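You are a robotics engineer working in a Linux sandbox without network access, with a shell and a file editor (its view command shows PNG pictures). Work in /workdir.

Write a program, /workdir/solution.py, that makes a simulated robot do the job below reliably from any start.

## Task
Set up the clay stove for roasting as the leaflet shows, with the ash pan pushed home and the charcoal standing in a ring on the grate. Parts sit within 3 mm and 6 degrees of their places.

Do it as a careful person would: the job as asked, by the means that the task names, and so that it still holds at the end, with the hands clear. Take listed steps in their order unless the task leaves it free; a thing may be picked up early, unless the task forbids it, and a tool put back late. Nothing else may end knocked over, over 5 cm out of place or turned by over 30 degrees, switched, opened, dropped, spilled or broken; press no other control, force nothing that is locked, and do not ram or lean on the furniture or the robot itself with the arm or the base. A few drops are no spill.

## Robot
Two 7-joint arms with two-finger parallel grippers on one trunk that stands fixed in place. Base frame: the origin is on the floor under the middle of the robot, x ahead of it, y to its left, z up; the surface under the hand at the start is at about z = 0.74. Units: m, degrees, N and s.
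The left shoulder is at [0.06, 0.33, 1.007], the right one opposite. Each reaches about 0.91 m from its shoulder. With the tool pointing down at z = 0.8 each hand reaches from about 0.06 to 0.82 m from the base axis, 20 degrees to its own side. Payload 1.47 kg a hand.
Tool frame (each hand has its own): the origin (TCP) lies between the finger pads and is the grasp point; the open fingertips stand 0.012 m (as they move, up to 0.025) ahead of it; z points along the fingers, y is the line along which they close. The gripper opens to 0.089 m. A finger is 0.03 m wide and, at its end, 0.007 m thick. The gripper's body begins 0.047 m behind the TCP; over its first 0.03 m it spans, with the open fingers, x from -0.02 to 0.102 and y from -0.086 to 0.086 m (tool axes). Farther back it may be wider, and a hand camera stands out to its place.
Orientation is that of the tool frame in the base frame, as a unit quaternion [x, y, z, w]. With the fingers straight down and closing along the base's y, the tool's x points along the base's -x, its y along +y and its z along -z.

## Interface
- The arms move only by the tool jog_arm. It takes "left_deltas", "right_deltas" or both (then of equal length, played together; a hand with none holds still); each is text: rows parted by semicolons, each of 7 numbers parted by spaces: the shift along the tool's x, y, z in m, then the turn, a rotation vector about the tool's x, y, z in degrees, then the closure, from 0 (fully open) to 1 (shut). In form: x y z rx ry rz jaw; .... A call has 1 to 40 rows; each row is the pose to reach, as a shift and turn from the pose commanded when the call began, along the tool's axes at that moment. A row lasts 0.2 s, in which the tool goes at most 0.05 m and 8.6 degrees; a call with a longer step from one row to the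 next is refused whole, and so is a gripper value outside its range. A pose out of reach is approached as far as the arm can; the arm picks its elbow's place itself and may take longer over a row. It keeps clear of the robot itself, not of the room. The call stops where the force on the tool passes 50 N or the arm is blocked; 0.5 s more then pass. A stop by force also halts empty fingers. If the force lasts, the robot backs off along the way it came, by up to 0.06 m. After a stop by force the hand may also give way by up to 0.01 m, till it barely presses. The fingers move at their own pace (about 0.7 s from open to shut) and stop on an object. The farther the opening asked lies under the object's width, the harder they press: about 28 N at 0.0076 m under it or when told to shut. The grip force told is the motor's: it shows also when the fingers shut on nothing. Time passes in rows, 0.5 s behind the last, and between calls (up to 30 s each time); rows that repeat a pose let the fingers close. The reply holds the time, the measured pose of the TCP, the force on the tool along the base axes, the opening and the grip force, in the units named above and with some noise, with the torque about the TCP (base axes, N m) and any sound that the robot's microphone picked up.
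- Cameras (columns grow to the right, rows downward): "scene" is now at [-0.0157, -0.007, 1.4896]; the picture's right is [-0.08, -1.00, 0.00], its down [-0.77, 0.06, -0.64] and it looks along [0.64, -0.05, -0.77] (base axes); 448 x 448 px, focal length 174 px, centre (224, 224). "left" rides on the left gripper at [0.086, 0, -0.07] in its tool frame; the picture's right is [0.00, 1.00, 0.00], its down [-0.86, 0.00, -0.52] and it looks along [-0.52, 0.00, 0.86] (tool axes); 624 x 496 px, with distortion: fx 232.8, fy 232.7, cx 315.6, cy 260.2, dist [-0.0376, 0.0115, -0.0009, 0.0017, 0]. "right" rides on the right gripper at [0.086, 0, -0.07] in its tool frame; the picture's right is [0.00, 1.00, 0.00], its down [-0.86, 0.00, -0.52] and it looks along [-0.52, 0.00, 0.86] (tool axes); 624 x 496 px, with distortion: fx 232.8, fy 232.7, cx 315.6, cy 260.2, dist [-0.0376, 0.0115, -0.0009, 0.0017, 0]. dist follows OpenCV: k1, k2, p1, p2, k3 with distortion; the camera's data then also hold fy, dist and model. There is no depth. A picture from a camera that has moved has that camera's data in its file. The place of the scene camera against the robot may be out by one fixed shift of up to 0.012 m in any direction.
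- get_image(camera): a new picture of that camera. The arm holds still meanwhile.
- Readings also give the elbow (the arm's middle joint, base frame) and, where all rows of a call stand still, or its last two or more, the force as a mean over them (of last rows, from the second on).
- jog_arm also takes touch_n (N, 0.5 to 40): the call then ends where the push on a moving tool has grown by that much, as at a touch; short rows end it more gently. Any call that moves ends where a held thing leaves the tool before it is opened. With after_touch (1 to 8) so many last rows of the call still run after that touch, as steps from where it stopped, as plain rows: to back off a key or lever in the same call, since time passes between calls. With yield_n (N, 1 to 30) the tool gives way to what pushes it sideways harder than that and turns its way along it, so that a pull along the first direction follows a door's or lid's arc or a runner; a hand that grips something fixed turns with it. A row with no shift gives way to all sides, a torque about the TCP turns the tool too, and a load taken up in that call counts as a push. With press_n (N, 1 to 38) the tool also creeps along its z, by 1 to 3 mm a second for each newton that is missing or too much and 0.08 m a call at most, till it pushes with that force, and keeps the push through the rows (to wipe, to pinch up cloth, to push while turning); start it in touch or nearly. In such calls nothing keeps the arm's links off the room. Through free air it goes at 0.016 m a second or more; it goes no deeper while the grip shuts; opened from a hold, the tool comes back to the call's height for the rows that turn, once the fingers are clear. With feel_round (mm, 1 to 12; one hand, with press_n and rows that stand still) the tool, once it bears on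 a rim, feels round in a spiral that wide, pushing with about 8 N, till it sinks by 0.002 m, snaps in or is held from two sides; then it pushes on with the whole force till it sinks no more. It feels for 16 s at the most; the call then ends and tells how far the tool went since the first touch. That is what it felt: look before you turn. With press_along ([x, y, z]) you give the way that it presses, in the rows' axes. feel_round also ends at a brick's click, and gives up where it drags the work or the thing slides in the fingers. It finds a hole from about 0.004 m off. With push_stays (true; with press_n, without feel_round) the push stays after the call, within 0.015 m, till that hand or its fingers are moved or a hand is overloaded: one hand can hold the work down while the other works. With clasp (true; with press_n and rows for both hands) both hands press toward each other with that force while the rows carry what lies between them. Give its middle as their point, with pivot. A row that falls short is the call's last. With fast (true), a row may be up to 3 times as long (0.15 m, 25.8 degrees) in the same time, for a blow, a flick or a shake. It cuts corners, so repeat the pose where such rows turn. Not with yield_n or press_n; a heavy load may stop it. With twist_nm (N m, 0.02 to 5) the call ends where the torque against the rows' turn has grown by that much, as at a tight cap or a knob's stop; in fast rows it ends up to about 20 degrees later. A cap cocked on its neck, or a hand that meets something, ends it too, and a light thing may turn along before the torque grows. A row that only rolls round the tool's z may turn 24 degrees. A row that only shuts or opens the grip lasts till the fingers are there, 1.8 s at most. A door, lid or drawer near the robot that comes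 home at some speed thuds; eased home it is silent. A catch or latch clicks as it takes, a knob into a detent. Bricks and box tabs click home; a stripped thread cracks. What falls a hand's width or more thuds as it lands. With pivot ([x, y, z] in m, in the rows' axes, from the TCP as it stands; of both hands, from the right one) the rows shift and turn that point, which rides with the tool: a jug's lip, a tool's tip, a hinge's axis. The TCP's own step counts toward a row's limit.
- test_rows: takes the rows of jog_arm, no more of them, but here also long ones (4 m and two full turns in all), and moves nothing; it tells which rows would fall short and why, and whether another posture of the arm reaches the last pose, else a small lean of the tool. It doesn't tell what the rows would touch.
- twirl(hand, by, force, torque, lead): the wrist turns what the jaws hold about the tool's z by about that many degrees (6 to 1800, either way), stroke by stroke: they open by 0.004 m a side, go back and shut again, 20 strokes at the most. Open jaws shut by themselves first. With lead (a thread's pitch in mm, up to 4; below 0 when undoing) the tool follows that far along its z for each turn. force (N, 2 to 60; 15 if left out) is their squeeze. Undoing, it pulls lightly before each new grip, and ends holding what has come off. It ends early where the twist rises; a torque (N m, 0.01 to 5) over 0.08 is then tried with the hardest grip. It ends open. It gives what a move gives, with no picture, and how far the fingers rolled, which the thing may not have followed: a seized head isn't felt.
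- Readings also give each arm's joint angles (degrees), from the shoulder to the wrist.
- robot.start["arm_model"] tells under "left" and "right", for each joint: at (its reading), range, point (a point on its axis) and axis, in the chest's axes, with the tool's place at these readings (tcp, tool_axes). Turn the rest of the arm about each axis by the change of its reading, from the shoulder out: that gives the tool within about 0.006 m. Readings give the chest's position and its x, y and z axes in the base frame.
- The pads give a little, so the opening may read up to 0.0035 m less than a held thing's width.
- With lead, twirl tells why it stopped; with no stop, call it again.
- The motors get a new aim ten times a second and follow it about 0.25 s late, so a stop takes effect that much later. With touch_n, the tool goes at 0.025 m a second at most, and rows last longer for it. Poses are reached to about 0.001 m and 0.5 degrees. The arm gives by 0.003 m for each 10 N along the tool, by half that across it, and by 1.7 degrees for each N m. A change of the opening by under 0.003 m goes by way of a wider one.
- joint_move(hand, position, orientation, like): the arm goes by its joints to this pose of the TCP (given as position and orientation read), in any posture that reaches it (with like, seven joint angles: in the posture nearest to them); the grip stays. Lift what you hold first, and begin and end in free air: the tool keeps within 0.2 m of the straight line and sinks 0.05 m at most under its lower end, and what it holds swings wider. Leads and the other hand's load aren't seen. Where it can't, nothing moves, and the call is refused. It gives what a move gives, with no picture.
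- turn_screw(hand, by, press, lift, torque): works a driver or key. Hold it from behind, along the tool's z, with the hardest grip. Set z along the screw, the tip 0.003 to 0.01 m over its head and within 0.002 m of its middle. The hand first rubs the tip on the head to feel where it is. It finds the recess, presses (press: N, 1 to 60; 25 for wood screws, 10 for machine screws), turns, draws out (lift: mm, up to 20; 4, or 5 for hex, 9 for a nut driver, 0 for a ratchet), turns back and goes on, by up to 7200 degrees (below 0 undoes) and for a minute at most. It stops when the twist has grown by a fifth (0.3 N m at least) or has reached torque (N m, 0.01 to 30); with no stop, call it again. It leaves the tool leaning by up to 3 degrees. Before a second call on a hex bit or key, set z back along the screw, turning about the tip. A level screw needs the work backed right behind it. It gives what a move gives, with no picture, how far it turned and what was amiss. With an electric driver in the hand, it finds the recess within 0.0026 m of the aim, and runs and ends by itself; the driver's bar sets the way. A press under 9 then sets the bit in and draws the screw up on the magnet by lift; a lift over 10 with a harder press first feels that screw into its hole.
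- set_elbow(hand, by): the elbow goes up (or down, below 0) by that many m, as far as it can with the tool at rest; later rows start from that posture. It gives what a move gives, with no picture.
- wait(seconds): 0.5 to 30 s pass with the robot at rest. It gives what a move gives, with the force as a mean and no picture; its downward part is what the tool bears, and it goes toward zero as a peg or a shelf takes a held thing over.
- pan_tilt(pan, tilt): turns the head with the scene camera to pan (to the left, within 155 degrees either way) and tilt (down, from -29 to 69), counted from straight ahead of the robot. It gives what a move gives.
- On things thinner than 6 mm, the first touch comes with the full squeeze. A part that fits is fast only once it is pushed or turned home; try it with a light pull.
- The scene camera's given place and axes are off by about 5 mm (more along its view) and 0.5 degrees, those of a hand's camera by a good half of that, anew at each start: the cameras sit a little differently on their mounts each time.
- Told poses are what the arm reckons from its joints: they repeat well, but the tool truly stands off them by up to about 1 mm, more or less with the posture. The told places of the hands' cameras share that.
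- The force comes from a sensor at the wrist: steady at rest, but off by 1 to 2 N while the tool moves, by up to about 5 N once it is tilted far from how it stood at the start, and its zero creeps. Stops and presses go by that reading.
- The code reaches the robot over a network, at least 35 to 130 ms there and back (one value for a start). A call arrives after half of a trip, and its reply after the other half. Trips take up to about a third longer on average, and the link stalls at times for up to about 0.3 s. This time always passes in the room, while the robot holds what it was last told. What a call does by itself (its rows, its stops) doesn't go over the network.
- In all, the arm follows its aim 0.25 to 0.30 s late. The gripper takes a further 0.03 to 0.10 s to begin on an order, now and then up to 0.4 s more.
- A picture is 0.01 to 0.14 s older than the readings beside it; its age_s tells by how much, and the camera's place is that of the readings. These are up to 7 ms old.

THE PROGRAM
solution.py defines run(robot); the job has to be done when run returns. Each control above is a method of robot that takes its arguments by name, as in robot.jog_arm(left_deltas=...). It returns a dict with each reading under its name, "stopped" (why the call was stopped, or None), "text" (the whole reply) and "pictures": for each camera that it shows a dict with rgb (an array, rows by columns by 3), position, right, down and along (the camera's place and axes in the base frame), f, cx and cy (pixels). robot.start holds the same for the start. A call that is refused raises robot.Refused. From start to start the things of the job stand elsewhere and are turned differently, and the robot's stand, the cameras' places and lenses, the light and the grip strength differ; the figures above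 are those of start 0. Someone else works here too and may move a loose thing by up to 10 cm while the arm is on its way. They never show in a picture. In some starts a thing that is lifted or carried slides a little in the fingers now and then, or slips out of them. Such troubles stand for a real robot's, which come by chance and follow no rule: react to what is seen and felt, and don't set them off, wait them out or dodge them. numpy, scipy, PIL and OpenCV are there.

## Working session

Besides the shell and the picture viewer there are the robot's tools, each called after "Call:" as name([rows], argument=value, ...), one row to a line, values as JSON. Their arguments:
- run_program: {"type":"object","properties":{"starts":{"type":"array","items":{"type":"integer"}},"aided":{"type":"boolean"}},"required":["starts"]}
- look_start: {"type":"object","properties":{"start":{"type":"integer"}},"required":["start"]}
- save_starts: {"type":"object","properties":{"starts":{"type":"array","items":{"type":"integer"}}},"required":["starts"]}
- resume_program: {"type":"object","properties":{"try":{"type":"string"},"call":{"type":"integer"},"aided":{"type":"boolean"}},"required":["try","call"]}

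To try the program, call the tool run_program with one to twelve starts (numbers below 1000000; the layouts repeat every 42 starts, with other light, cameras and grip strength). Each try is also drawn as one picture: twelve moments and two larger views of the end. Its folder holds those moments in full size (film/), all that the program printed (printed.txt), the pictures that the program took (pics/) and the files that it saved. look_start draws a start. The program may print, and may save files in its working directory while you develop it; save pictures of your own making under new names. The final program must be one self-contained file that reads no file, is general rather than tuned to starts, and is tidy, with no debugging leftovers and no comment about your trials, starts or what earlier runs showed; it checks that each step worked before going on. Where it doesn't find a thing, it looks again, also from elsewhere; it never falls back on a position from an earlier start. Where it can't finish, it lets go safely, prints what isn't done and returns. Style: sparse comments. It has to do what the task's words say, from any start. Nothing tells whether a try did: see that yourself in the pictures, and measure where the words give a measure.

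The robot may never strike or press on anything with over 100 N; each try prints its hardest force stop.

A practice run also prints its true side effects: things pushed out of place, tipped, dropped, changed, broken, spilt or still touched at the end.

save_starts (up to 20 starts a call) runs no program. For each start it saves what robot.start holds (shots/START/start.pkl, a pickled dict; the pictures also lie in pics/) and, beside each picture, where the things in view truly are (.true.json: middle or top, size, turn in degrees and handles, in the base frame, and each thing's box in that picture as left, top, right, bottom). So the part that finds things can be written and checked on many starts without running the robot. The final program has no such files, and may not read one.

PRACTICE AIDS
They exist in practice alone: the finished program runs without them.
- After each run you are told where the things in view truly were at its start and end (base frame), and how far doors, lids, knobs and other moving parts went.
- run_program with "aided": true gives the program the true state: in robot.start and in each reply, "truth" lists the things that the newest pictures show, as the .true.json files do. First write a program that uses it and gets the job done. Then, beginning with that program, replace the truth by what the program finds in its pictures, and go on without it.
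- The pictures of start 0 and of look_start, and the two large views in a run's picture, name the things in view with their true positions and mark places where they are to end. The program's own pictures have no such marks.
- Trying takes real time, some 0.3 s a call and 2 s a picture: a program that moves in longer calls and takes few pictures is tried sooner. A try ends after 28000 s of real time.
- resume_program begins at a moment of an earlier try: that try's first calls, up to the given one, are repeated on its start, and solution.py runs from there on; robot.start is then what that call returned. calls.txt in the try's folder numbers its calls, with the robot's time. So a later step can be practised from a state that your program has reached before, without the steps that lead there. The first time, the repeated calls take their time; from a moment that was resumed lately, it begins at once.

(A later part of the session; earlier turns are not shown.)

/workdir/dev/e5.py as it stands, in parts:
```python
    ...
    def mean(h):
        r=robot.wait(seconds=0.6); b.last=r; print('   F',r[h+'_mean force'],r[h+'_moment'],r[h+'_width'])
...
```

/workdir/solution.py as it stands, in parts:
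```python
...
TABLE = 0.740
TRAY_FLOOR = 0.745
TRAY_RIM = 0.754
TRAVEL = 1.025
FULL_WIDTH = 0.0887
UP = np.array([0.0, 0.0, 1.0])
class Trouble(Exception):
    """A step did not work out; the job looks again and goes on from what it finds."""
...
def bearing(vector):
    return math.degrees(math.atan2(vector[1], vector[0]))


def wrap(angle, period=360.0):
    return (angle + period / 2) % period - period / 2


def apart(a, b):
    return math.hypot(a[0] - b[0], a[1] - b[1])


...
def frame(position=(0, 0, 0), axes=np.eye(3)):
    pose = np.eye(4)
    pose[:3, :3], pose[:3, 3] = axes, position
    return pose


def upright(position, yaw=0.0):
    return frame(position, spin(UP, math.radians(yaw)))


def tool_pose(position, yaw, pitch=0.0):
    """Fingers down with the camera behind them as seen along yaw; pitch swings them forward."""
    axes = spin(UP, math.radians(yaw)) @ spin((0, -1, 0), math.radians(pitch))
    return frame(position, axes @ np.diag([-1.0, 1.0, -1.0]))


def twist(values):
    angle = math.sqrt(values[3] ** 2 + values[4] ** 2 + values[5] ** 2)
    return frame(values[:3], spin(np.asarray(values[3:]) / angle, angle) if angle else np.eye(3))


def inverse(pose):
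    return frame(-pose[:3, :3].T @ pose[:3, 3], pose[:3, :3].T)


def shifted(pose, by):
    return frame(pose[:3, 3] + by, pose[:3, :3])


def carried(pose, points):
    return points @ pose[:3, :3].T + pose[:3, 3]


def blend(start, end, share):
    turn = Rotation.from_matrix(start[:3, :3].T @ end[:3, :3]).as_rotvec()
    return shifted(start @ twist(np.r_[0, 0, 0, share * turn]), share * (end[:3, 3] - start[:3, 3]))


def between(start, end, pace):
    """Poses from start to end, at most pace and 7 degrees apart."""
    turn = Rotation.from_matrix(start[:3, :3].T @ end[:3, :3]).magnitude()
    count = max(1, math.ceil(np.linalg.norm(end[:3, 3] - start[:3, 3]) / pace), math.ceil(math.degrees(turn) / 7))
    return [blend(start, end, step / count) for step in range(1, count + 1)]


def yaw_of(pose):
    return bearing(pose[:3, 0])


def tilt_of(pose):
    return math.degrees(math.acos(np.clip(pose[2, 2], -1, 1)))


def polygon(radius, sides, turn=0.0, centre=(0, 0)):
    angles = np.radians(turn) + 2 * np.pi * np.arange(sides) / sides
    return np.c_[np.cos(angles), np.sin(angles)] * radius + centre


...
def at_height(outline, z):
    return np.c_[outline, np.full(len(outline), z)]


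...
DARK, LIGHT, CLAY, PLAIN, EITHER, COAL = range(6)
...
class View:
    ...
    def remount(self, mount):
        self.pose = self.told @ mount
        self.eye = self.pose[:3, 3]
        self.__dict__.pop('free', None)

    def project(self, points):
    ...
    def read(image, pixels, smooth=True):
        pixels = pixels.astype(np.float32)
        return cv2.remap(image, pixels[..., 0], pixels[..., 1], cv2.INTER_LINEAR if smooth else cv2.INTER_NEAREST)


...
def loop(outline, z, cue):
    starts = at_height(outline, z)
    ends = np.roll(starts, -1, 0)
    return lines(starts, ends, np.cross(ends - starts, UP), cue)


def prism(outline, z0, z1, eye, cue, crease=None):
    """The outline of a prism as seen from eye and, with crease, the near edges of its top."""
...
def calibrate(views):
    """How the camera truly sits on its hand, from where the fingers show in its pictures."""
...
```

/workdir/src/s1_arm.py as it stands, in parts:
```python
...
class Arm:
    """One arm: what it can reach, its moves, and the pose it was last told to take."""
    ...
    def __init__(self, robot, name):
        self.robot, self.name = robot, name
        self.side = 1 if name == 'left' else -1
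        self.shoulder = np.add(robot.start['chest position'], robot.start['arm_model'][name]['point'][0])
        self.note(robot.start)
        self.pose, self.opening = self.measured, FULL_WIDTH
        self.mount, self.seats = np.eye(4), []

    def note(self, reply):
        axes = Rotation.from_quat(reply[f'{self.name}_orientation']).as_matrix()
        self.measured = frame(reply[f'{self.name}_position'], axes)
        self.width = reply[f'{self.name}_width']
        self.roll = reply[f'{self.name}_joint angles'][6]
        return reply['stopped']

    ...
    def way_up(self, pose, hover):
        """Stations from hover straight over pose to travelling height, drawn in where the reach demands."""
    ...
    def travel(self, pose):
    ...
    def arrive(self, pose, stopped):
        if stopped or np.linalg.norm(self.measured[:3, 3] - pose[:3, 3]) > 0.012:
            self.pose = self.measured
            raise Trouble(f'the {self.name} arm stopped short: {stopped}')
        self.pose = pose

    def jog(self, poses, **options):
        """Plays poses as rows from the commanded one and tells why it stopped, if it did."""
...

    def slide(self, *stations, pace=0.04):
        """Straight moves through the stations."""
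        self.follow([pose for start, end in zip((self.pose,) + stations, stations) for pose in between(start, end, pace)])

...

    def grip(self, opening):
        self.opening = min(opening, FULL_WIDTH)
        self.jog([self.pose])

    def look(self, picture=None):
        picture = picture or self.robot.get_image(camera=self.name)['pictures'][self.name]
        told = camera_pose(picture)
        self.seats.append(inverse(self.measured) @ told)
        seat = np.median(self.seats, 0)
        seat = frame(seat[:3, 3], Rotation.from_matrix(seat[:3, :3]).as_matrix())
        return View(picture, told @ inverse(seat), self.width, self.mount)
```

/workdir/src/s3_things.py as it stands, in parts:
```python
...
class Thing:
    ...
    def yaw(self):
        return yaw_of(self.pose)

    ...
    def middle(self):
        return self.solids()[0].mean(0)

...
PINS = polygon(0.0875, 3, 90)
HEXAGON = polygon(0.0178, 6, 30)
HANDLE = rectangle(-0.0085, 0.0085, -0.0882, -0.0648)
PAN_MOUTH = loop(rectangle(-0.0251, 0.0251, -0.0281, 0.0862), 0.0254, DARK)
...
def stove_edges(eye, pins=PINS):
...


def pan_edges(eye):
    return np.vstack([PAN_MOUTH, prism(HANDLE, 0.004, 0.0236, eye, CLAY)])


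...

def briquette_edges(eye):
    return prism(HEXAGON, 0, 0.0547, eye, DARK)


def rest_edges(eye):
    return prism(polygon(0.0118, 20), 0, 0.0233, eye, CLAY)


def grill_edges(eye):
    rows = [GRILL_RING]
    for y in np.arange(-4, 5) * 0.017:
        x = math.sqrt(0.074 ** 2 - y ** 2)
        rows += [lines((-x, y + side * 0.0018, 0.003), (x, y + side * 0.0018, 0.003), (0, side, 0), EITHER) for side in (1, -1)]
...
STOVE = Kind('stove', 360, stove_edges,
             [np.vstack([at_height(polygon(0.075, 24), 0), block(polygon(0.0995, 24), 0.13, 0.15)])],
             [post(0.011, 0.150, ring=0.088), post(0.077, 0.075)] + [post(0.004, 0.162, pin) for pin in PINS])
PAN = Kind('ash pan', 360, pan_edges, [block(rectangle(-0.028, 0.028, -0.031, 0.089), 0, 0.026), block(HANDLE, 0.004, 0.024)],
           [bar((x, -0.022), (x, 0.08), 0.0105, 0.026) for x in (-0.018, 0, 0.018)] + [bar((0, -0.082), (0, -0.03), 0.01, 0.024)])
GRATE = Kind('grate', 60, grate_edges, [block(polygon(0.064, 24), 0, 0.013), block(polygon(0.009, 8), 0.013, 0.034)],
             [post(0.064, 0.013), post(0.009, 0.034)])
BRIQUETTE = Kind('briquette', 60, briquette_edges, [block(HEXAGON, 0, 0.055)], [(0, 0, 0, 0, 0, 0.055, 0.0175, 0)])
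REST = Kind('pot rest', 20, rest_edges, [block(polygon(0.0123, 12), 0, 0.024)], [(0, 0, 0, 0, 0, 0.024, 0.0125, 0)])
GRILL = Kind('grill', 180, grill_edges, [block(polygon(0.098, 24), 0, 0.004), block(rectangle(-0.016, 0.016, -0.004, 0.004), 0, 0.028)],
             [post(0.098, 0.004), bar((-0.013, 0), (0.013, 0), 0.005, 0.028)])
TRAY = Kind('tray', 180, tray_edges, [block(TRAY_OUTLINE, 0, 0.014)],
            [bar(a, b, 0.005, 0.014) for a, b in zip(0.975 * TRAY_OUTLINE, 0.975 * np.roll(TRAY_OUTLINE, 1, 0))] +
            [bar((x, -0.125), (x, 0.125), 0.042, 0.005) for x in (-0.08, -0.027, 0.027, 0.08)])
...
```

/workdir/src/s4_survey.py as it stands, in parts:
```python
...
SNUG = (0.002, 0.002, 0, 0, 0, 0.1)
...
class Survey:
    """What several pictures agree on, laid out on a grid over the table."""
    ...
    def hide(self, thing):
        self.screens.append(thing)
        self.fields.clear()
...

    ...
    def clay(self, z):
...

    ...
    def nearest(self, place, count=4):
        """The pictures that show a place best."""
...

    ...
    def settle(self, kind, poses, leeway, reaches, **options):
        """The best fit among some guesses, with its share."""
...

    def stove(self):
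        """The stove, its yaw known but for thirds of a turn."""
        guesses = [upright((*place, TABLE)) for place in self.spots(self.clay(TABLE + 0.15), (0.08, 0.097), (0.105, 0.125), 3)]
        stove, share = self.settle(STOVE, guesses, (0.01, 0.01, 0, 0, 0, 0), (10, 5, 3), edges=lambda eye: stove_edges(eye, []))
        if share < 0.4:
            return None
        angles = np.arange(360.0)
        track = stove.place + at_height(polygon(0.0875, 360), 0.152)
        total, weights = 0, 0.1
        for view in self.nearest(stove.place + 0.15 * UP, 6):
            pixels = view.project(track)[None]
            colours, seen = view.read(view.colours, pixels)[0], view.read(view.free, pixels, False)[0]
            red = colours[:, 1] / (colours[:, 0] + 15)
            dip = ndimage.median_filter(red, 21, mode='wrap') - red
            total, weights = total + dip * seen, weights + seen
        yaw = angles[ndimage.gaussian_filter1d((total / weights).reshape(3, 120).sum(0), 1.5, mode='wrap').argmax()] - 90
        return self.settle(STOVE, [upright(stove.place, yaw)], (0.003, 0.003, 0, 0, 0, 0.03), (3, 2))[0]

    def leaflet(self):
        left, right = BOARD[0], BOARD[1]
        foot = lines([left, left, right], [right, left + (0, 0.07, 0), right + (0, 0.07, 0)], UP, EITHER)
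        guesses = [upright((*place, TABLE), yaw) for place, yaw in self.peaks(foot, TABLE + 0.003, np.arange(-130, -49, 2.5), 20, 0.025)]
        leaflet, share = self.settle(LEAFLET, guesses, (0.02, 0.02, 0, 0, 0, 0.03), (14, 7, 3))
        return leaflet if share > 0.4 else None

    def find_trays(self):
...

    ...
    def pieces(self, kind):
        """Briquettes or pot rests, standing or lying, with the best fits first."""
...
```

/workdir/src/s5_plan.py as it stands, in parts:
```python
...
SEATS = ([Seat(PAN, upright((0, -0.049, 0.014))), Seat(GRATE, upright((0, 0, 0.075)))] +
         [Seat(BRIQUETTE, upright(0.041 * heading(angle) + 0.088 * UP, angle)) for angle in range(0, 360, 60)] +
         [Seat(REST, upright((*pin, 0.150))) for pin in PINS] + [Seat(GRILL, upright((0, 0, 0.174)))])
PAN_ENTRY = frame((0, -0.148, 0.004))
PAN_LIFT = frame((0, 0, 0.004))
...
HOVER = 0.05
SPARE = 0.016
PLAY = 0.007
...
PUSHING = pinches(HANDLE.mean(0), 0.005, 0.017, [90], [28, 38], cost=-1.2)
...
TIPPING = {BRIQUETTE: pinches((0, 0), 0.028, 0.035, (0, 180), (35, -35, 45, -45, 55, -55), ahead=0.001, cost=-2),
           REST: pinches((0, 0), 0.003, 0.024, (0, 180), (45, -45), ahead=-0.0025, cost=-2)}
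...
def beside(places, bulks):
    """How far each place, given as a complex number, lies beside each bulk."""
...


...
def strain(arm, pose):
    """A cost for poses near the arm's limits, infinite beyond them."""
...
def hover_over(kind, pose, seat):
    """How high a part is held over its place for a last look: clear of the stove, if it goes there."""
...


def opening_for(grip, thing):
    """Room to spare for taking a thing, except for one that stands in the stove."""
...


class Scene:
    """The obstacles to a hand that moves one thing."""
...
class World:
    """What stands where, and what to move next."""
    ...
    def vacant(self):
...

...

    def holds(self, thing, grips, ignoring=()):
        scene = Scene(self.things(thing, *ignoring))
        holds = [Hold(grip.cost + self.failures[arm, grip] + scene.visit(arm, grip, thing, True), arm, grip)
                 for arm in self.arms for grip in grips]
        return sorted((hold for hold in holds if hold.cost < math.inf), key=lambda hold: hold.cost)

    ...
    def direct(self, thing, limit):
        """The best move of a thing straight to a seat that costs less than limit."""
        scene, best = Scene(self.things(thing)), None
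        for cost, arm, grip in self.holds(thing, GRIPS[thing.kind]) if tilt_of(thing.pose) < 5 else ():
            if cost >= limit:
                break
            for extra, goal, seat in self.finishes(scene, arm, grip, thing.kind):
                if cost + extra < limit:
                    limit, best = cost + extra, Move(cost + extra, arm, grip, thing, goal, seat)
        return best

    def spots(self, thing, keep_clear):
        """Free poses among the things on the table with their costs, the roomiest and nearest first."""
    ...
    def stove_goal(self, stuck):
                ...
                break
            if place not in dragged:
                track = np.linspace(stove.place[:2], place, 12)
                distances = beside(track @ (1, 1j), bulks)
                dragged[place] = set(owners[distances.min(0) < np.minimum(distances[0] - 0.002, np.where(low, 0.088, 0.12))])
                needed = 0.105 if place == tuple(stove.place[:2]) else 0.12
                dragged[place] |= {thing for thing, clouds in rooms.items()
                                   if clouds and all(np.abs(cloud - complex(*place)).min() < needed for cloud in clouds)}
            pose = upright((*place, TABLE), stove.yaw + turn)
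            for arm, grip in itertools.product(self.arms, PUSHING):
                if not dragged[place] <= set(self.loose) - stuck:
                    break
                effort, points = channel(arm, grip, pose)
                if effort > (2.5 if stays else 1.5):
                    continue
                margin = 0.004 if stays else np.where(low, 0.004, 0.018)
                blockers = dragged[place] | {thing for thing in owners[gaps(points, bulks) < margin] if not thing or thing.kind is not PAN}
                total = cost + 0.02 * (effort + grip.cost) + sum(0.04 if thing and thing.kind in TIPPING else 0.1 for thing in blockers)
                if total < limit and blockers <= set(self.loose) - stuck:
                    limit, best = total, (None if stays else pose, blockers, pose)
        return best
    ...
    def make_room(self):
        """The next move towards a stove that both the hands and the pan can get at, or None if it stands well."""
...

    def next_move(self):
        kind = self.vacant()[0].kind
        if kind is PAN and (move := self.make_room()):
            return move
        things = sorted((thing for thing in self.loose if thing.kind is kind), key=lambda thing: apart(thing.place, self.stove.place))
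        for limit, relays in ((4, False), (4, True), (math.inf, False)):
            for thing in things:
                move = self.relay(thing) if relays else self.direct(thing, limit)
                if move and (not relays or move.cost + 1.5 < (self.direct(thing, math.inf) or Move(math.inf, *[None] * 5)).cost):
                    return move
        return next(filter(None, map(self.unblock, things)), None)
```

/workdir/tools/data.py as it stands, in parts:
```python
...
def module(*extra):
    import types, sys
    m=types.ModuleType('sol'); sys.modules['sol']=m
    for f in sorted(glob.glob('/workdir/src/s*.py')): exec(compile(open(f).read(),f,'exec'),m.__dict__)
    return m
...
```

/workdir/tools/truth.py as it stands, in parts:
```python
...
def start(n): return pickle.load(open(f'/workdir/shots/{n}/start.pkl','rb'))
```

```bash
cd /workdir && python - <<'E'
def edit(p):
    global s,path
    path='/workdir/src/'+p; s=open(path).read()
def rep(a,b):
    global s
    assert a in s,a
    s=s.replace(a,b); open(path,'w').write(s)
def cut(a,b,new):
    global s
    i=s.index(a); j=s.index(b,i); s=s[:i]+new+s[j:]; open(path,'w').write(s)
edit('s1_arm.py')
cut("    def slide(self","    def grip(self",'''    def path(self, stations, pace):
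        return [pose for start, end in zip([self.pose, *stations], stations) for pose in between(start, end, pace)]

    def slide(self, *stations):
        self.follow(self.path(stations, 0.035))

    def follow(self, poses):
        for first in range(0, len(poses), 40):
            rows = poses[first:first + 40]
            self.arrive(rows[-1], self.jog(rows))

    def probe(self, force, *stations):
        """A slow move through the stations that ends at a touch; tells whether there was one."""
        stopped = self.jog(self.path(stations, 0.01), touch_n=force)
        if not stopped or "row's line" not in stopped:
            self.arrive(stations[-1], stopped)
            return False
        poses = [self.pose] + self.path(stations, 0.0003)
        self.pose = min(poses, key=lambda pose: np.linalg.norm(pose[:3, 3] - self.measured[:3, 3]))
        return True

    def rise(self):
        if self.pose[2, 3] < TRAVEL - 0.003:
            self.slide(*(self.way_up(self.pose, 0.002) or [shifted(self.pose, 0.1 * UP)]))

    def descend(self, stations, free):
        """Down the stations: briskly while the tool is above the height free, then feeling its way."""
        self.travel(stations[-1])
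        brisk = [station for station in stations[-2::-1] if station[2, 3] > free]
        wary = stations[-2::-1][len(brisk):]
        if brisk:
            self.slide(*brisk)
        if wary and self.probe(5, *wary):
            raise Trouble('something is in the way')

''')
rep('''        self.opening = min(opening, FULL_WIDTH)
        self.jog([self.pose])
''','''        if opening != self.opening:
            self.opening = opening
            self.jog([self.pose])
''')
rep("        self.roll = reply[f'{self.name}_joint angles'][6]\n","")

edit('s3_things.py')
rep('''def briquette_edges(eye):
    return prism(HEXAGON, 0, 0.0547, eye, DARK)
''','''def briquette_edges(eye):
    outline = prism(HEXAGON, 0, 0.0547, eye, DARK)
    return np.vstack([outline, BORE]) if 0.08 < eye[2] < 0.2 else outline


def briquette_top(eye):
    return np.vstack([loop(HEXAGON, 0.0547, COAL), BORE])


def handle_edges(eye):
    return prism(HANDLE, 0.004, 0.0236, eye, CLAY)
''')
rep("np.vstack([PAN_MOUTH, prism(HANDLE, 0.004, 0.0236, eye, CLAY)])","np.vstack([PAN_MOUTH, handle_edges(eye)])")
rep("HANDLE = rectangle","BORE = loop(polygon(0.0039, 12), 0.0547, DARK)\nHANDLE = rectangle")

edit('s4_survey.py')
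cut("    def stove(self):","    def leaflet(self):",'''    def stove(self, yaw=0.0, pins=PINS):
        """The stove, its bare pins nearest to where they would be at this yaw."""
        guesses = [upright((*place, TABLE)) for place in self.spots(self.clay(TABLE + 0.15), (0.08, 0.097), (0.105, 0.125), 3)]
        stove, share = self.settle(STOVE, guesses, (0.01, 0.01, 0, 0, 0, 0), (10, 5, 3), edges=lambda eye: stove_edges(eye, []))
        if share < 0.4:
            return None
        track = stove.place + at_height(polygon(0.0875, 360, yaw - 60), 0.152)
        total, weights = 0, 0.1
        for view in self.nearest(stove.place + 0.15 * UP, 6):
            pixels = view.project(track)[None]
            colours, seen = view.read(view.colours, pixels)[0], view.read(view.free, pixels, False)[0]
            red = colours[:, 1] / (colours[:, 0] + 15)
            total, weights = total + (ndimage.median_filter(red, 21, mode='wrap') - red) * seen, weights + seen
        dips = ndimage.gaussian_filter1d(total / weights, 1.5, mode='wrap')
        if len(pins):
            yaw += sum(np.roll(dips, -round(bearing(pin)))[:120] for pin in pins).argmax() - 60
        return self.settle(STOVE, [upright(stove.place, yaw)], (0.003, 0.003, 0, 0, 0, 0.03), (3, 2),
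                           edges=lambda eye: stove_edges(eye, pins))[0]

''')
s+='''

def facing_door(stove, view):
    """The stove turned by the thirds that put the pan's rails where a view from above shows them, or None."""
    across, along = np.meshgrid(np.arange(-0.046, 0.0461, 0.001), np.arange(-0.032, 0.0321, 0.002))
    floor = np.dstack([across, along, np.full_like(across, 0.017)])
    poses, marks = [stove.pose @ upright((0, 0, 0), turn) for turn in (0, 120, 240)], []
    for pose in poses:
        profile = np.log(view.read(view.colours, view.project(carried(pose, floor)))[..., 0] + 8).mean(0)
        marks.append(np.abs(ndimage.gaussian_filter1d(profile, 1.2, order=2))[np.abs(np.abs(across[0]) - 0.0335) < 0.007].mean())
    return Thing(STOVE, poses[np.argmax(marks)]) if max(marks) > 1.8 * np.median(marks) else None
'''
open(path,'w').write(s)

edit('s5_plan.py')
rep('''    def holds(self, thing, grips, ignoring=()):
        scene = Scene(self.things(thing, *ignoring))
''','''    def bare_pins(self):
        return [seat.pose[:2, 3] for seat in self.vacant() if seat.kind is REST]

    def in_door(self, thing):
        return thing.kind is PAN and apart(carried(thing.pose, np.array([0, 0.089, 0])), self.stove.place) < 0.08

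    def leans(self, thing):
        """Whether a thing lies, or stands partly on something else."""
        if thing.lying or thing.kind not in TIPPING or thing.place[2] > TRAY_RIM:
            return thing.lying
        bulks = np.vstack([other.bulks() for other in self.things(thing, self.stove) if other.kind not in TIPPING])
        bulks = bulks[(bulks[:, 6] > TRAY_FLOOR + 0.002) & (bulks[:, 6] < TRAY_RIM + 0.01)]
        return len(bulks) > 0 and beside(thing.place[None, :2] @ (1, 1j), bulks).min() < thing.kind.bulks[0][6] - 0.003

    def holds(self, thing, grips, ignoring=()):
        scene = Scene(self.things(thing, *ignoring, self.stove if self.in_door(thing) else None))
''')
rep("if tilt_of(thing.pose) < 5 else ():","if not self.leans(thing) else ():")
rep('''            pose = upright((*place, TABLE), stove.yaw + turn)
            for arm, grip in itertools.product(self.arms, PUSHING):
                if not dragged[place] <= set(self.loose) - stuck:
                    break
''','''            if cost + 0.04 * len(dragged[place]) >= limit or not dragged[place] <= set(self.loose) - stuck:
                continue
            pose = upright((*place, TABLE), stove.yaw + turn)
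            for arm, grip in itertools.product(self.arms, PUSHING):
''')
cut("    def next_move(self):","        return next(filter",'''    def next_move(self):
        kind = self.vacant()[0].kind
        things = sorted((thing for thing in self.loose if thing.kind is kind), key=lambda thing: apart(thing.place, self.stove.place))
        if any(map(self.in_door, things)):
            return self.direct(things[0], math.inf)
        if kind is PAN and (move := self.make_room()):
            return move
        for thing in things:
            if move := self.direct(thing, 4):
                return move
        for thing in things:
            relay = self.relay(thing)
            if move := self.direct(thing, relay.cost + 1.5 if relay else math.inf) or relay:
                return move
''')
E
cat > src/s6_job.py <<'E'


# ---------------------------------------------------------------- the job

CAMERA = np.array([0.086, 0.0, -0.07])
PARKING = ((0.28, 0.58, 1.15), -90, 0)
ROUNDS = ([((0.42, 0.15, 1.15), 150, -20), ((0.74, 0.06, 1.16), 158, -25), ((0.74, 0.40, 1.16), 180, -25), PARKING],
          [((0.45, 0.48, 1.17), -90, -10), ((0.45, 0.22, 1.13), -10, 0), ((0.82, 0.20, 1.16), 170, -30), PARKING],
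          [((0.30, 0.05, 1.13), 130, -25), ((0.60, -0.05, 1.16), 145, -25), ((0.65, 0.55, 1.15), -160, -25), PARKING])
SEEN_SEATED = {PAN: handle_edges, BRIQUETTE: briquette_top}


def lookout(arm, eye, yaw, pitch):
    """The tool's pose for a camera place that is given for the left arm."""
    return tool_pose(np.multiply(eye, (1, arm.side, 1)), arm.side * yaw, pitch) @ frame(-CAMERA)


def holding(arm, grip):
    return max(0.0012, grip.width - 0.007) < arm.width < grip.width + 0.007


def misfit(thing, seat_pose):
    """How far a part is from its seat, as a share of what is allowed."""
    turn = 0 if thing.kind is REST else wrap(thing.yaw - yaw_of(seat_pose), thing.kind.period)
    return max(apart(thing.place, seat_pose[:3, 3]) / 0.003, abs(turn) / 6)


class Job:
    def __init__(self, robot):
        self.robot = robot
        self.arms = [Arm(robot, name) for name in ('left', 'right')]
        self.world = World(self.arms)
        self.attempts = Counter()
        self.stove_seen_by = None

    def park(self, arm):
        pose = lookout(arm, *PARKING)
        if not np.allclose(arm.pose, pose):
            arm.rise()
            arm.travel(pose)

    def use(self, arm):
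        for other in self.arms:
            if other is not arm:
                self.park(other)
        arm.rise()

    def overlook(self, arm, place):
        """A picture from straight above a place."""
        self.use(arm)
        arm.grip(FULL_WIDTH)
        poses = [tool_pose((*place[:2], TRAVEL + 0.1), yaw, -25) @ frame(-CAMERA) for yaw in range(0, 360, 15)]
        arm.travel(min(poses, key=lambda pose: strain(arm, pose) - pose[:3, 1] @ arm.pose[:3, 1]))
        return arm.look()

    def survey(self):
        """Finds everything anew, looking from further places while something is missing."""
        world = self.world
        views = {arm: [] if arm.seats else [arm.look(self.robot.start['pictures'][arm.name])] for arm in self.arms}
        for lookouts in ROUNDS:
            for arm in self.arms:
                self.use(arm)
                arm.grip(FULL_WIDTH)
                for place in lookouts:
                    arm.travel(lookout(arm, *place))
                    views[arm].append(arm.look())
                if not arm.calibrated:
                    arm.mount, arm.calibrated = calibrate(views[arm])[0], True
                    for view in views[arm]:
                        view.remount(arm.mount)
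            survey = Survey([view for arm in self.arms for view in views[arm]])
            if not self.find_stove(survey):
                continue
            survey.hide(world.stove)
            leaflet = survey.leaflet()
            if leaflet:
                survey.hide(leaflet)
            world.fixtures = survey.find_trays() + ([leaflet] if leaflet else [])
            if self.find_parts(survey) and leaflet:
                return
        if world.stove is None:
            raise Trouble('the stove was not found')

    def find_stove(self, survey):
        world = self.world
        stove = survey.stove(world.stove.yaw if world.stove else 0, world.bare_pins())
        if stove is None:
            return False
        for arm in sorted(self.arms, key=lambda arm: apart(arm.shoulder, stove.place)):
            if world.stove:
                break
            view = self.overlook(arm, stove.place)
            world.stove = facing_door(refit(stove, [view], SNUG, (4, 2))[0], view)
            stove, self.stove_seen_by = world.stove or stove, arm
        else:
            if world.stove is None:
                return False
        world.stove = stove
        return True

    def find_parts(self, survey):
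        """Lists the parts that are not seated yet, and tells whether none is missing."""
        world = self.world
        world.loose = []
        if world.seated:
            self.inspect(min(self.arms, key=lambda arm: apart(arm.shoulder, world.stove.place)))
        wanted = Counter(seat.kind for seat in world.vacant()) - Counter(thing.kind for thing in world.loose)
        for kind, find in ((PAN, survey.pan), (GRATE, survey.grate), (GRILL, survey.grill)):
            thing, share = find() if wanted[kind] else (None, 0)
            if share > 0.45:
                world.loose.append(thing)
        for kind in (REST, BRIQUETTE):
            for thing, share in survey.pieces(kind) if wanted[kind] else ():
                taken = np.vstack([other.bulks() for other in world.things() if other.kind not in (TRAY, GRILL)])
                if wanted[kind] and share > 0.55 and beside(thing.middle()[None, :2] @ (1, 1j), taken).min() > 0.003:
                    world.loose.append(thing)
                    wanted[kind] -= 1
        return len(world.loose) == len(world.vacant())

    def see_stove(self, arm, view, screens=()):
        world = self.world
        pins = world.bare_pins()
        screens = [*screens, *(world.sitting(seat) for seat in world.seated if seat.kind is REST)]
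        stove, share = refit(world.stove, [view], (0.003, 0.003, 0, 0, 0, 0.02 if pins else 0), (8, 4, 2), screens,
                             lambda eye: stove_edges(eye, pins))
        if share < 0.4:
            raise Trouble('the stove is not where it was')
        world.stove, self.stove_seen_by = stove, arm

    def inspect(self, arm):
        """Looks into the stove and notes which of the uppermost parts sit well, and which have to be set again."""
        world = self.world
        kind = world.seated[-1].kind
        view = self.overlook(arm, carried(world.stove.pose, np.array([0, -0.08 if kind is PAN else 0, 0])))
        if kind is GRILL:
            kinds = [GRILL]
        else:
            self.see_stove(arm, view)
            kinds = [BRIQUETTE, REST] if kind is REST else [kind]
        for seat in [seat for seat in world.seated if seat.kind in kinds]:
            sitting = world.sitting(seat)
            leeway = (0.004, 0.004, 0, 0, 0, 0 if seat.kind in (PAN, REST) else 0.15)
            thing, share = refit(sitting, [view], leeway, (6, 3, 2), edges=SEEN_SEATED.get(seat.kind))
            if share < 0.3 or misfit(thing, sitting.pose) > (0.67 if self.attempts[seat] < 3 else 1):
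                world.seated.remove(seat)
                if share >= 0.3:
                    world.loose.append(thing)

    def take(self, move):
        """Grips a thing where a close look shows it, and returns it."""
        arm, grip, thing = move.arm, move.grip, move.thing
        self.use(arm)
        arm.grip(opening_for(grip, thing))
        arm.descend(arm.way_up(thing.pose @ grip.pose, HOVER), TABLE + 0.2)
        view = arm.look()
        if thing.kind is STOVE:
            self.see_stove(arm, view)
            thing = self.world.stove
        else:
            inside = thing.place[2] > TRAY_RIM + 0.03 or self.world.in_door(thing)
            turns = (0, 20, -20) if thing.kind is BRIQUETTE and not thing.lying else (0,)
            leeway = (0.004, 0.004, 0, 0, 0, 0 if thing.kind is REST and not thing.lying else 0.1)
            fits = [refit(Thing(thing.kind, thing.pose @ upright((0, 0, 0), turn)), [view], leeway, (12, 6, 3, 2),
                          edges=SEEN_SEATED.get(thing.kind) if inside else None) for turn in turns]
            thing, share = max(fits, key=lambda fitted: fitted[1])
            if share < 0.4:
                raise Trouble(f'the {thing.kind.name} is not where it was')
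        target = thing.pose @ grip.pose
        if arm.probe(4, shifted(target, (HOVER - 0.005) * UP), target) and arm.pose[2, 3] > target[2, 3] + 0.004:
            raise Trouble(f'the fingers met something over the {thing.kind.name}')
        arm.grip(0)
        if not holding(arm, grip):
            raise Trouble(f'the fingers missed the {thing.kind.name}')
        return thing

    def drag(self, move):
        arm, world = move.arm, self.world
        stove = self.take(move)
        end = blend(stove.pose, move.goal, 1.07)
        count = math.ceil(max(apart(stove.place, end[:3, 3]) / 0.008, abs(wrap(yaw_of(end) - stove.yaw)) / 3))
        try:
            arm.follow([blend(stove.pose, end, step / count) @ move.grip.pose for step in range(1, count + 1)])
        finally:
            world.stove = Thing(STOVE, upright((*move.goal[:2, 3], TABLE), yaw_of(arm.pose @ inverse(move.grip.pose))))
        arm.grip(move.grip.width + SPARE)
        if not self.find_stove(Survey([self.overlook(arm, move.goal[:3, 3])])):
            raise Trouble('the stove is not where it was dragged to')
        self.stove_seen_by = arm

    def in_hand(self, move, held, view):
        """The pose in the tool's frame of the thing that it holds, as the picture shows it."""
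        kind = move.thing.kind
        values, share = fit([view], SEEN_SEATED[PAN] if kind is PAN else kind.edges, lambda x, view: view.tool @ twist(x) @ held,
                            (0.001, 0.0004, 0.004, 0.003, 0.02, 0.03 if kind is GRATE else 0.003), (14, 7, 3, 2))
        return twist(values) @ held if share > 0.35 else held

    def set_down(self, move, held):
        """Lowers the held thing onto its goal and lets go once it stands there."""
        arm, grip, seat, goal, world = move.arm, move.grip, move.seat, move.goal, self.world
        kind = move.thing.kind
        arm.descend(arm.way_up(goal @ grip.pose, hover_over(kind, goal, seat)), TABLE + 0.24)
        if not holding(arm, grip):
            raise Trouble(f'the {kind.name} slipped out')
        if seat:
            view = arm.look()
            held = self.in_hand(move, held, view)
            local = inverse(world.stove.pose) @ goal
            self.see_stove(arm, view, [Thing(kind, view.tool @ held)] if kind is not GRILL else [])
            goal = world.stove.pose @ local
        target = goal @ inverse(held)
        above = shifted(target, (arm.pose[2, 3] - target[2, 3] - 0.005) * UP)
        touched = arm.probe(3, above, shifted(target, -0.012 * UP))
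        if touched and arm.pose[2, 3] > target[2, 3] + 0.003:
            touched = arm.probe(5, shifted(target, -0.012 * UP))
        if not touched or arm.pose[2, 3] > target[2, 3] + (0.005 if seat else 0.012):
            raise Trouble(f'the {kind.name} did not come down on its place')
        arm.grip(grip.width + PLAY)
        arm.slide(*arm.way_up(target, HOVER))

    def push_in(self, move, held, inside):
        """Feeds the held pan through the door, feeling for the way, and pushes it to its stop."""
        arm, grip = move.arm, move.grip
        home = self.world.sitting(move.seat).pose
        if not inside:
            arm.descend(arm.way_up(home @ PAN_ENTRY @ grip.pose, HOVER), TABLE + 0.24)
            held = self.in_hand(move, held, arm.look())
            if not holding(arm, grip) or arm.probe(4, home @ PAN_ENTRY @ inverse(held)):
                raise Trouble('the ash pan did not get to the door')
        depth = (inverse(home) @ arm.pose @ held)[1, 3]
        for side, up in ((0, 0), (2.5, 0), (-2.5, 0), (0, 3), (0, -2.5), (4.5, 1), (-4.5, 1), (2.5, 3), (-2.5, 3)):
            def at(depth):
                return home @ frame((side / 1000, depth, up / 1000)) @ PAN_LIFT @ inverse(held)
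            touched = arm.probe(4, at(depth), at(0.008))
            depth = (inverse(home) @ arm.pose @ held)[1, 3]
            if depth > -0.004 and touched:
                break
            depth -= 0.008
            arm.slide(at(depth))
        else:
            arm.slide(home @ PAN_ENTRY @ inverse(held))
            raise Trouble('the ash pan did not go in')
        arm.slide(home @ frame((side / 1000, depth - 0.003, 0)) @ inverse(held))
        arm.probe(3, home @ frame((side / 1000, depth + 0.004, 0)) @ inverse(held))
        arm.grip(grip.width + PLAY)
        arm.slide(arm.pose @ frame((0, 0, -0.03)))

    def carry(self, move):
        arm, world, kind = move.arm, self.world, move.thing.kind
        if move.seat and kind in (PAN, GRATE, GRILL) and self.stove_seen_by is not arm:
            self.see_stove(arm, self.overlook(arm, world.stove.place))
        thing = self.take(move)
        held = inverse(arm.pose) @ thing.pose
        inside = world.in_door(thing)
        self.attempts[move.seat] += 1
        try:
            if not inside:
                arm.slide(*arm.way_up(arm.pose, HOVER))
            if not holding(arm, move.grip):
                raise Trouble(f'the {kind.name} slipped out')
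            if kind is PAN and move.seat:
                self.push_in(move, held, inside)
            else:
                self.set_down(move, held)
        except Trouble:
            if arm.opening == 0 and holding(arm, move.grip):
                arm.rise()
                self.set_down(move._replace(goal=thing.pose, seat=None), held)
            raise
        world.loose.remove(min(world.loose, key=lambda other: apart(other.middle(), move.thing.middle())))
        if move.seat:
            world.seated.append(move.seat)
            self.inspect(arm)
        else:
            world.loose.append(Thing(kind, move.goal))

    def let_go(self):
        for arm in self.arms:
            if arm.opening == 0:
                if arm.width > 0.002:
                    arm.probe(3, shifted(arm.pose, (TABLE + 0.025 - arm.pose[2, 3]) * UP))
                arm.grip(min(FULL_WIDTH, arm.width + SPARE))
            arm.rise()

    def work(self):
        world, fresh, known = self.world, False, False
        for _ in range(60):
            move = None
            try:
                if not known:
                    self.let_go()
                    self.survey()
                    fresh = known = True
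                if not world.vacant():
                    return
                move = world.next_move()
                if move is None and fresh:
                    return
                if move is None:
                    raise Trouble(f'there is no way on with the {world.vacant()[0].kind.name}')
                fresh = False
                (self.drag if move.thing.kind is STOVE else self.carry)(move)
            except Trouble as trouble:
                print(f'Looking again, as {trouble}.')
                known = False
                if move:
                    world.failures[move.arm, move.grip] += 0.7


def run(robot):
    job = Job(robot)
    job.work()
    try:
        job.let_go()
        for arm in job.arms:
            job.park(arm)
    except Trouble as trouble:
        print(f'The hands could not be parked: {trouble}.')
    missing = Counter(seat.kind.name for seat in job.world.vacant())
    print('Not in place: ' + ', '.join(f'{count} {name}' for name, count in missing.items()) if missing else 'The stove is set up.')
E
sed -i 's/self.mount, self.seats = np.eye(4), \[\]/self.mount, self.calibrated, self.seats = np.eye(4), False, []/' src/s1_arm.py
cat > dev/rec.py <<'E'


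# ---- development recorder
import sys, pickle, time, traceback
_L = dict(views=[], fits=[], moves=[]); _T = []; _S = dict(t=0.0, truth=None)
def _who(n=2):
    f = sys._getframe(n)
    while f.f_code.co_name.startswith(('<', '_')) or f.f_code.co_name in ('refit', 'overlook', 'arrive', 'jog', 'follow'): f = f.f_back
    return f.f_code.co_name
def _t(*a): _T.append(f"{_S['t']:6.1f} " + ' '.join(str(x) for x in a))
def _p(P): return f"({P[0,3]:.4f},{P[1,3]:.4f},{P[2,3]:.4f},{yaw_of(P):.1f})"
class _Robot:
    def __init__(s, r): s.r = r; s.start = r.start; s.Refused = r.Refused; s.n = 0
    def __getattr__(s, k):
        def f(**kw):
            s.n += 1
            try: r = getattr(s.r, k)(**kw)
            except s.Refused as e:
                _t('   REFUSED', k, str(e)[:200]); raise
            _S['t'] = r.get('time_s', _S['t'])
            if k == 'get_image': _S['truth'] = r.get('truth'); _S['pic'] = r['pictures'][kw['camera']]
            else:
                h = kw.get('hand') or ('left' if 'left_deltas' in kw else 'right')
                heard = [l for l in r['text'].split('\n') if 'heard' in l]
                _t(f'   #{s.n}', _who(), h[0], np.round(r[h + '_position'], 4).tolist(), 'w', r[h + '_width'], 'F', r[h + '_wrist_force'], 'M', r[h + '_moment'], 'j7', r[h + '_joint angles'][6],
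                   ('TOUCH' if "row's line" in r['stopped'] else r['stopped'][:120]) if r['stopped'] else '', *heard)
            return r
        return f
_look = Arm.look
def _look2(self, picture=None):
    v = _look(self, picture); p = dict(picture or _S['pic']); p['rgb'] = cv2.imencode('.png', p['rgb'])[1]
    v.index = len(_L['views']); _L['views'].append(dict(pic=p, hand=self.name, tool=v.tool, width=v.width, tag=_who(), truth=_S['truth']))
    _t('   view', v.index, self.name[0], _who()); return v
Arm.look = _look2
_refit, _fit = refit, fit
def refit(thing, views, *a, **k):
    r = _refit(thing, views, *a, **k); w = _who()
    if w != 'settle':
        _L['fits'].append(dict(who=w, kind=thing.kind.name, before=thing.pose, after=r[0].pose, share=r[1], views=[v.index for v in views]))
        d = inverse(thing.pose) @ r[0].pose
        _t('   fit', w, thing.kind.name, _p(r[0].pose), f'{r[1]:.2f}', 'd', np.round(d[:3, 3] * 1000, 1).tolist(), f'{yaw_of(d):.1f}')
    return r
def fit(views, *a, **k):
    r = _fit(views, *a, **k); w = sys._getframe(1).f_code.co_name
    if w in ('in_hand', 'calibrate'):
        _t('   fit', w, np.round(r[0][:3] * 1000, 1).tolist(), np.round(np.degrees(r[0][3:]), 1).tolist(), f'{r[1]:.2f}')
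        if w == 'in_hand': _L['fits'].append(dict(who=w, kind=sys._getframe(1).f_locals['kind'].name, before=sys._getframe(1).f_locals['held'], values=r[0], share=r[1], views=[v.index for v in views]))
    return r
_next = World.next_move
def _next2(self):
    t = time.process_time(); snap = [(th.kind.name, th.pose) for th in [self.stove, *self.fixtures, *self.loose]]; mv = _next(self)
    _L['moves'].append(dict(world=snap, seated=[SEATS.index(x) for x in self.seated]))
    if mv: _t('MOVE', mv.thing.kind.name, 'LYING' * mv.thing.lying, mv.arm.name, _p(mv.thing.pose), '->', _p(mv.goal), 'seat', SEATS.index(mv.seat) if mv.seat else None, 'pitch', round(180 - tilt_of(mv.thing.pose @ mv.grip.pose)), 'w', mv.grip.width, f'cost {mv.cost:.1f} {time.process_time() - t:.1f}s')
    else: _t('NO MOVE')
    return mv
World.next_move = _next2
_parts = Job.find_parts
def _parts2(self, survey):
    r = _parts(self, survey); _t('SURVEY', r, *[th.kind.name[:4] + 'L' * th.lying + f'({th.place[0]:.3f},{th.place[1]:.3f},{th.yaw:.0f})' for th in [self.world.stove, *self.world.fixtures, *self.world.loose]]); return r
Job.find_parts = _parts2
_print, _run, _init = print, run, Job.__init__
def print(*a): _t('PRINT', *a); _print(*a)
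def _init2(self, robot): _init(self, robot); _S['job'] = self
Job.__init__ = _init2
def run(robot):
    _S['truth'] = robot.start.get('truth')
    try: _run(_Robot(robot))
    except Exception:
        _t(traceback.format_exc()); _print(traceback.format_exc()[-600:])
    finally:
        _L['mounts'] = {a.name: a.mount for a in _S['job'].arms}
        open('trace.txt', 'w').write('\n'.join(_T) + '\n'); pickle.dump(_L, open('log.pkl', 'wb'))
E
cat > tools/build.sh <<'E'
cd /workdir
if [ "$1" = final ]; then cat src/s*.py > solution.py; else cat src/s*.py dev/rec.py > solution.py; fi
python -c "import solution" && rm -rf __pycache__ && wc -l solution.py
E
bash tools/build.sh; python tools/mock.py 0 4
```

```text
1611 solution.py
0 0cm 0d 2s ~br15 Pr28 Gl15 Bl30 Br Br15 Bl ~bl Br ~bl Br Rr Rr Rr15 Lr
4 0cm 0d 2s ~rr Pl28 Gl15 Br Br Br ~bl42 Br ~bl Br ~bl Br Rr Rr15 ~rr Rr15 Lr
```

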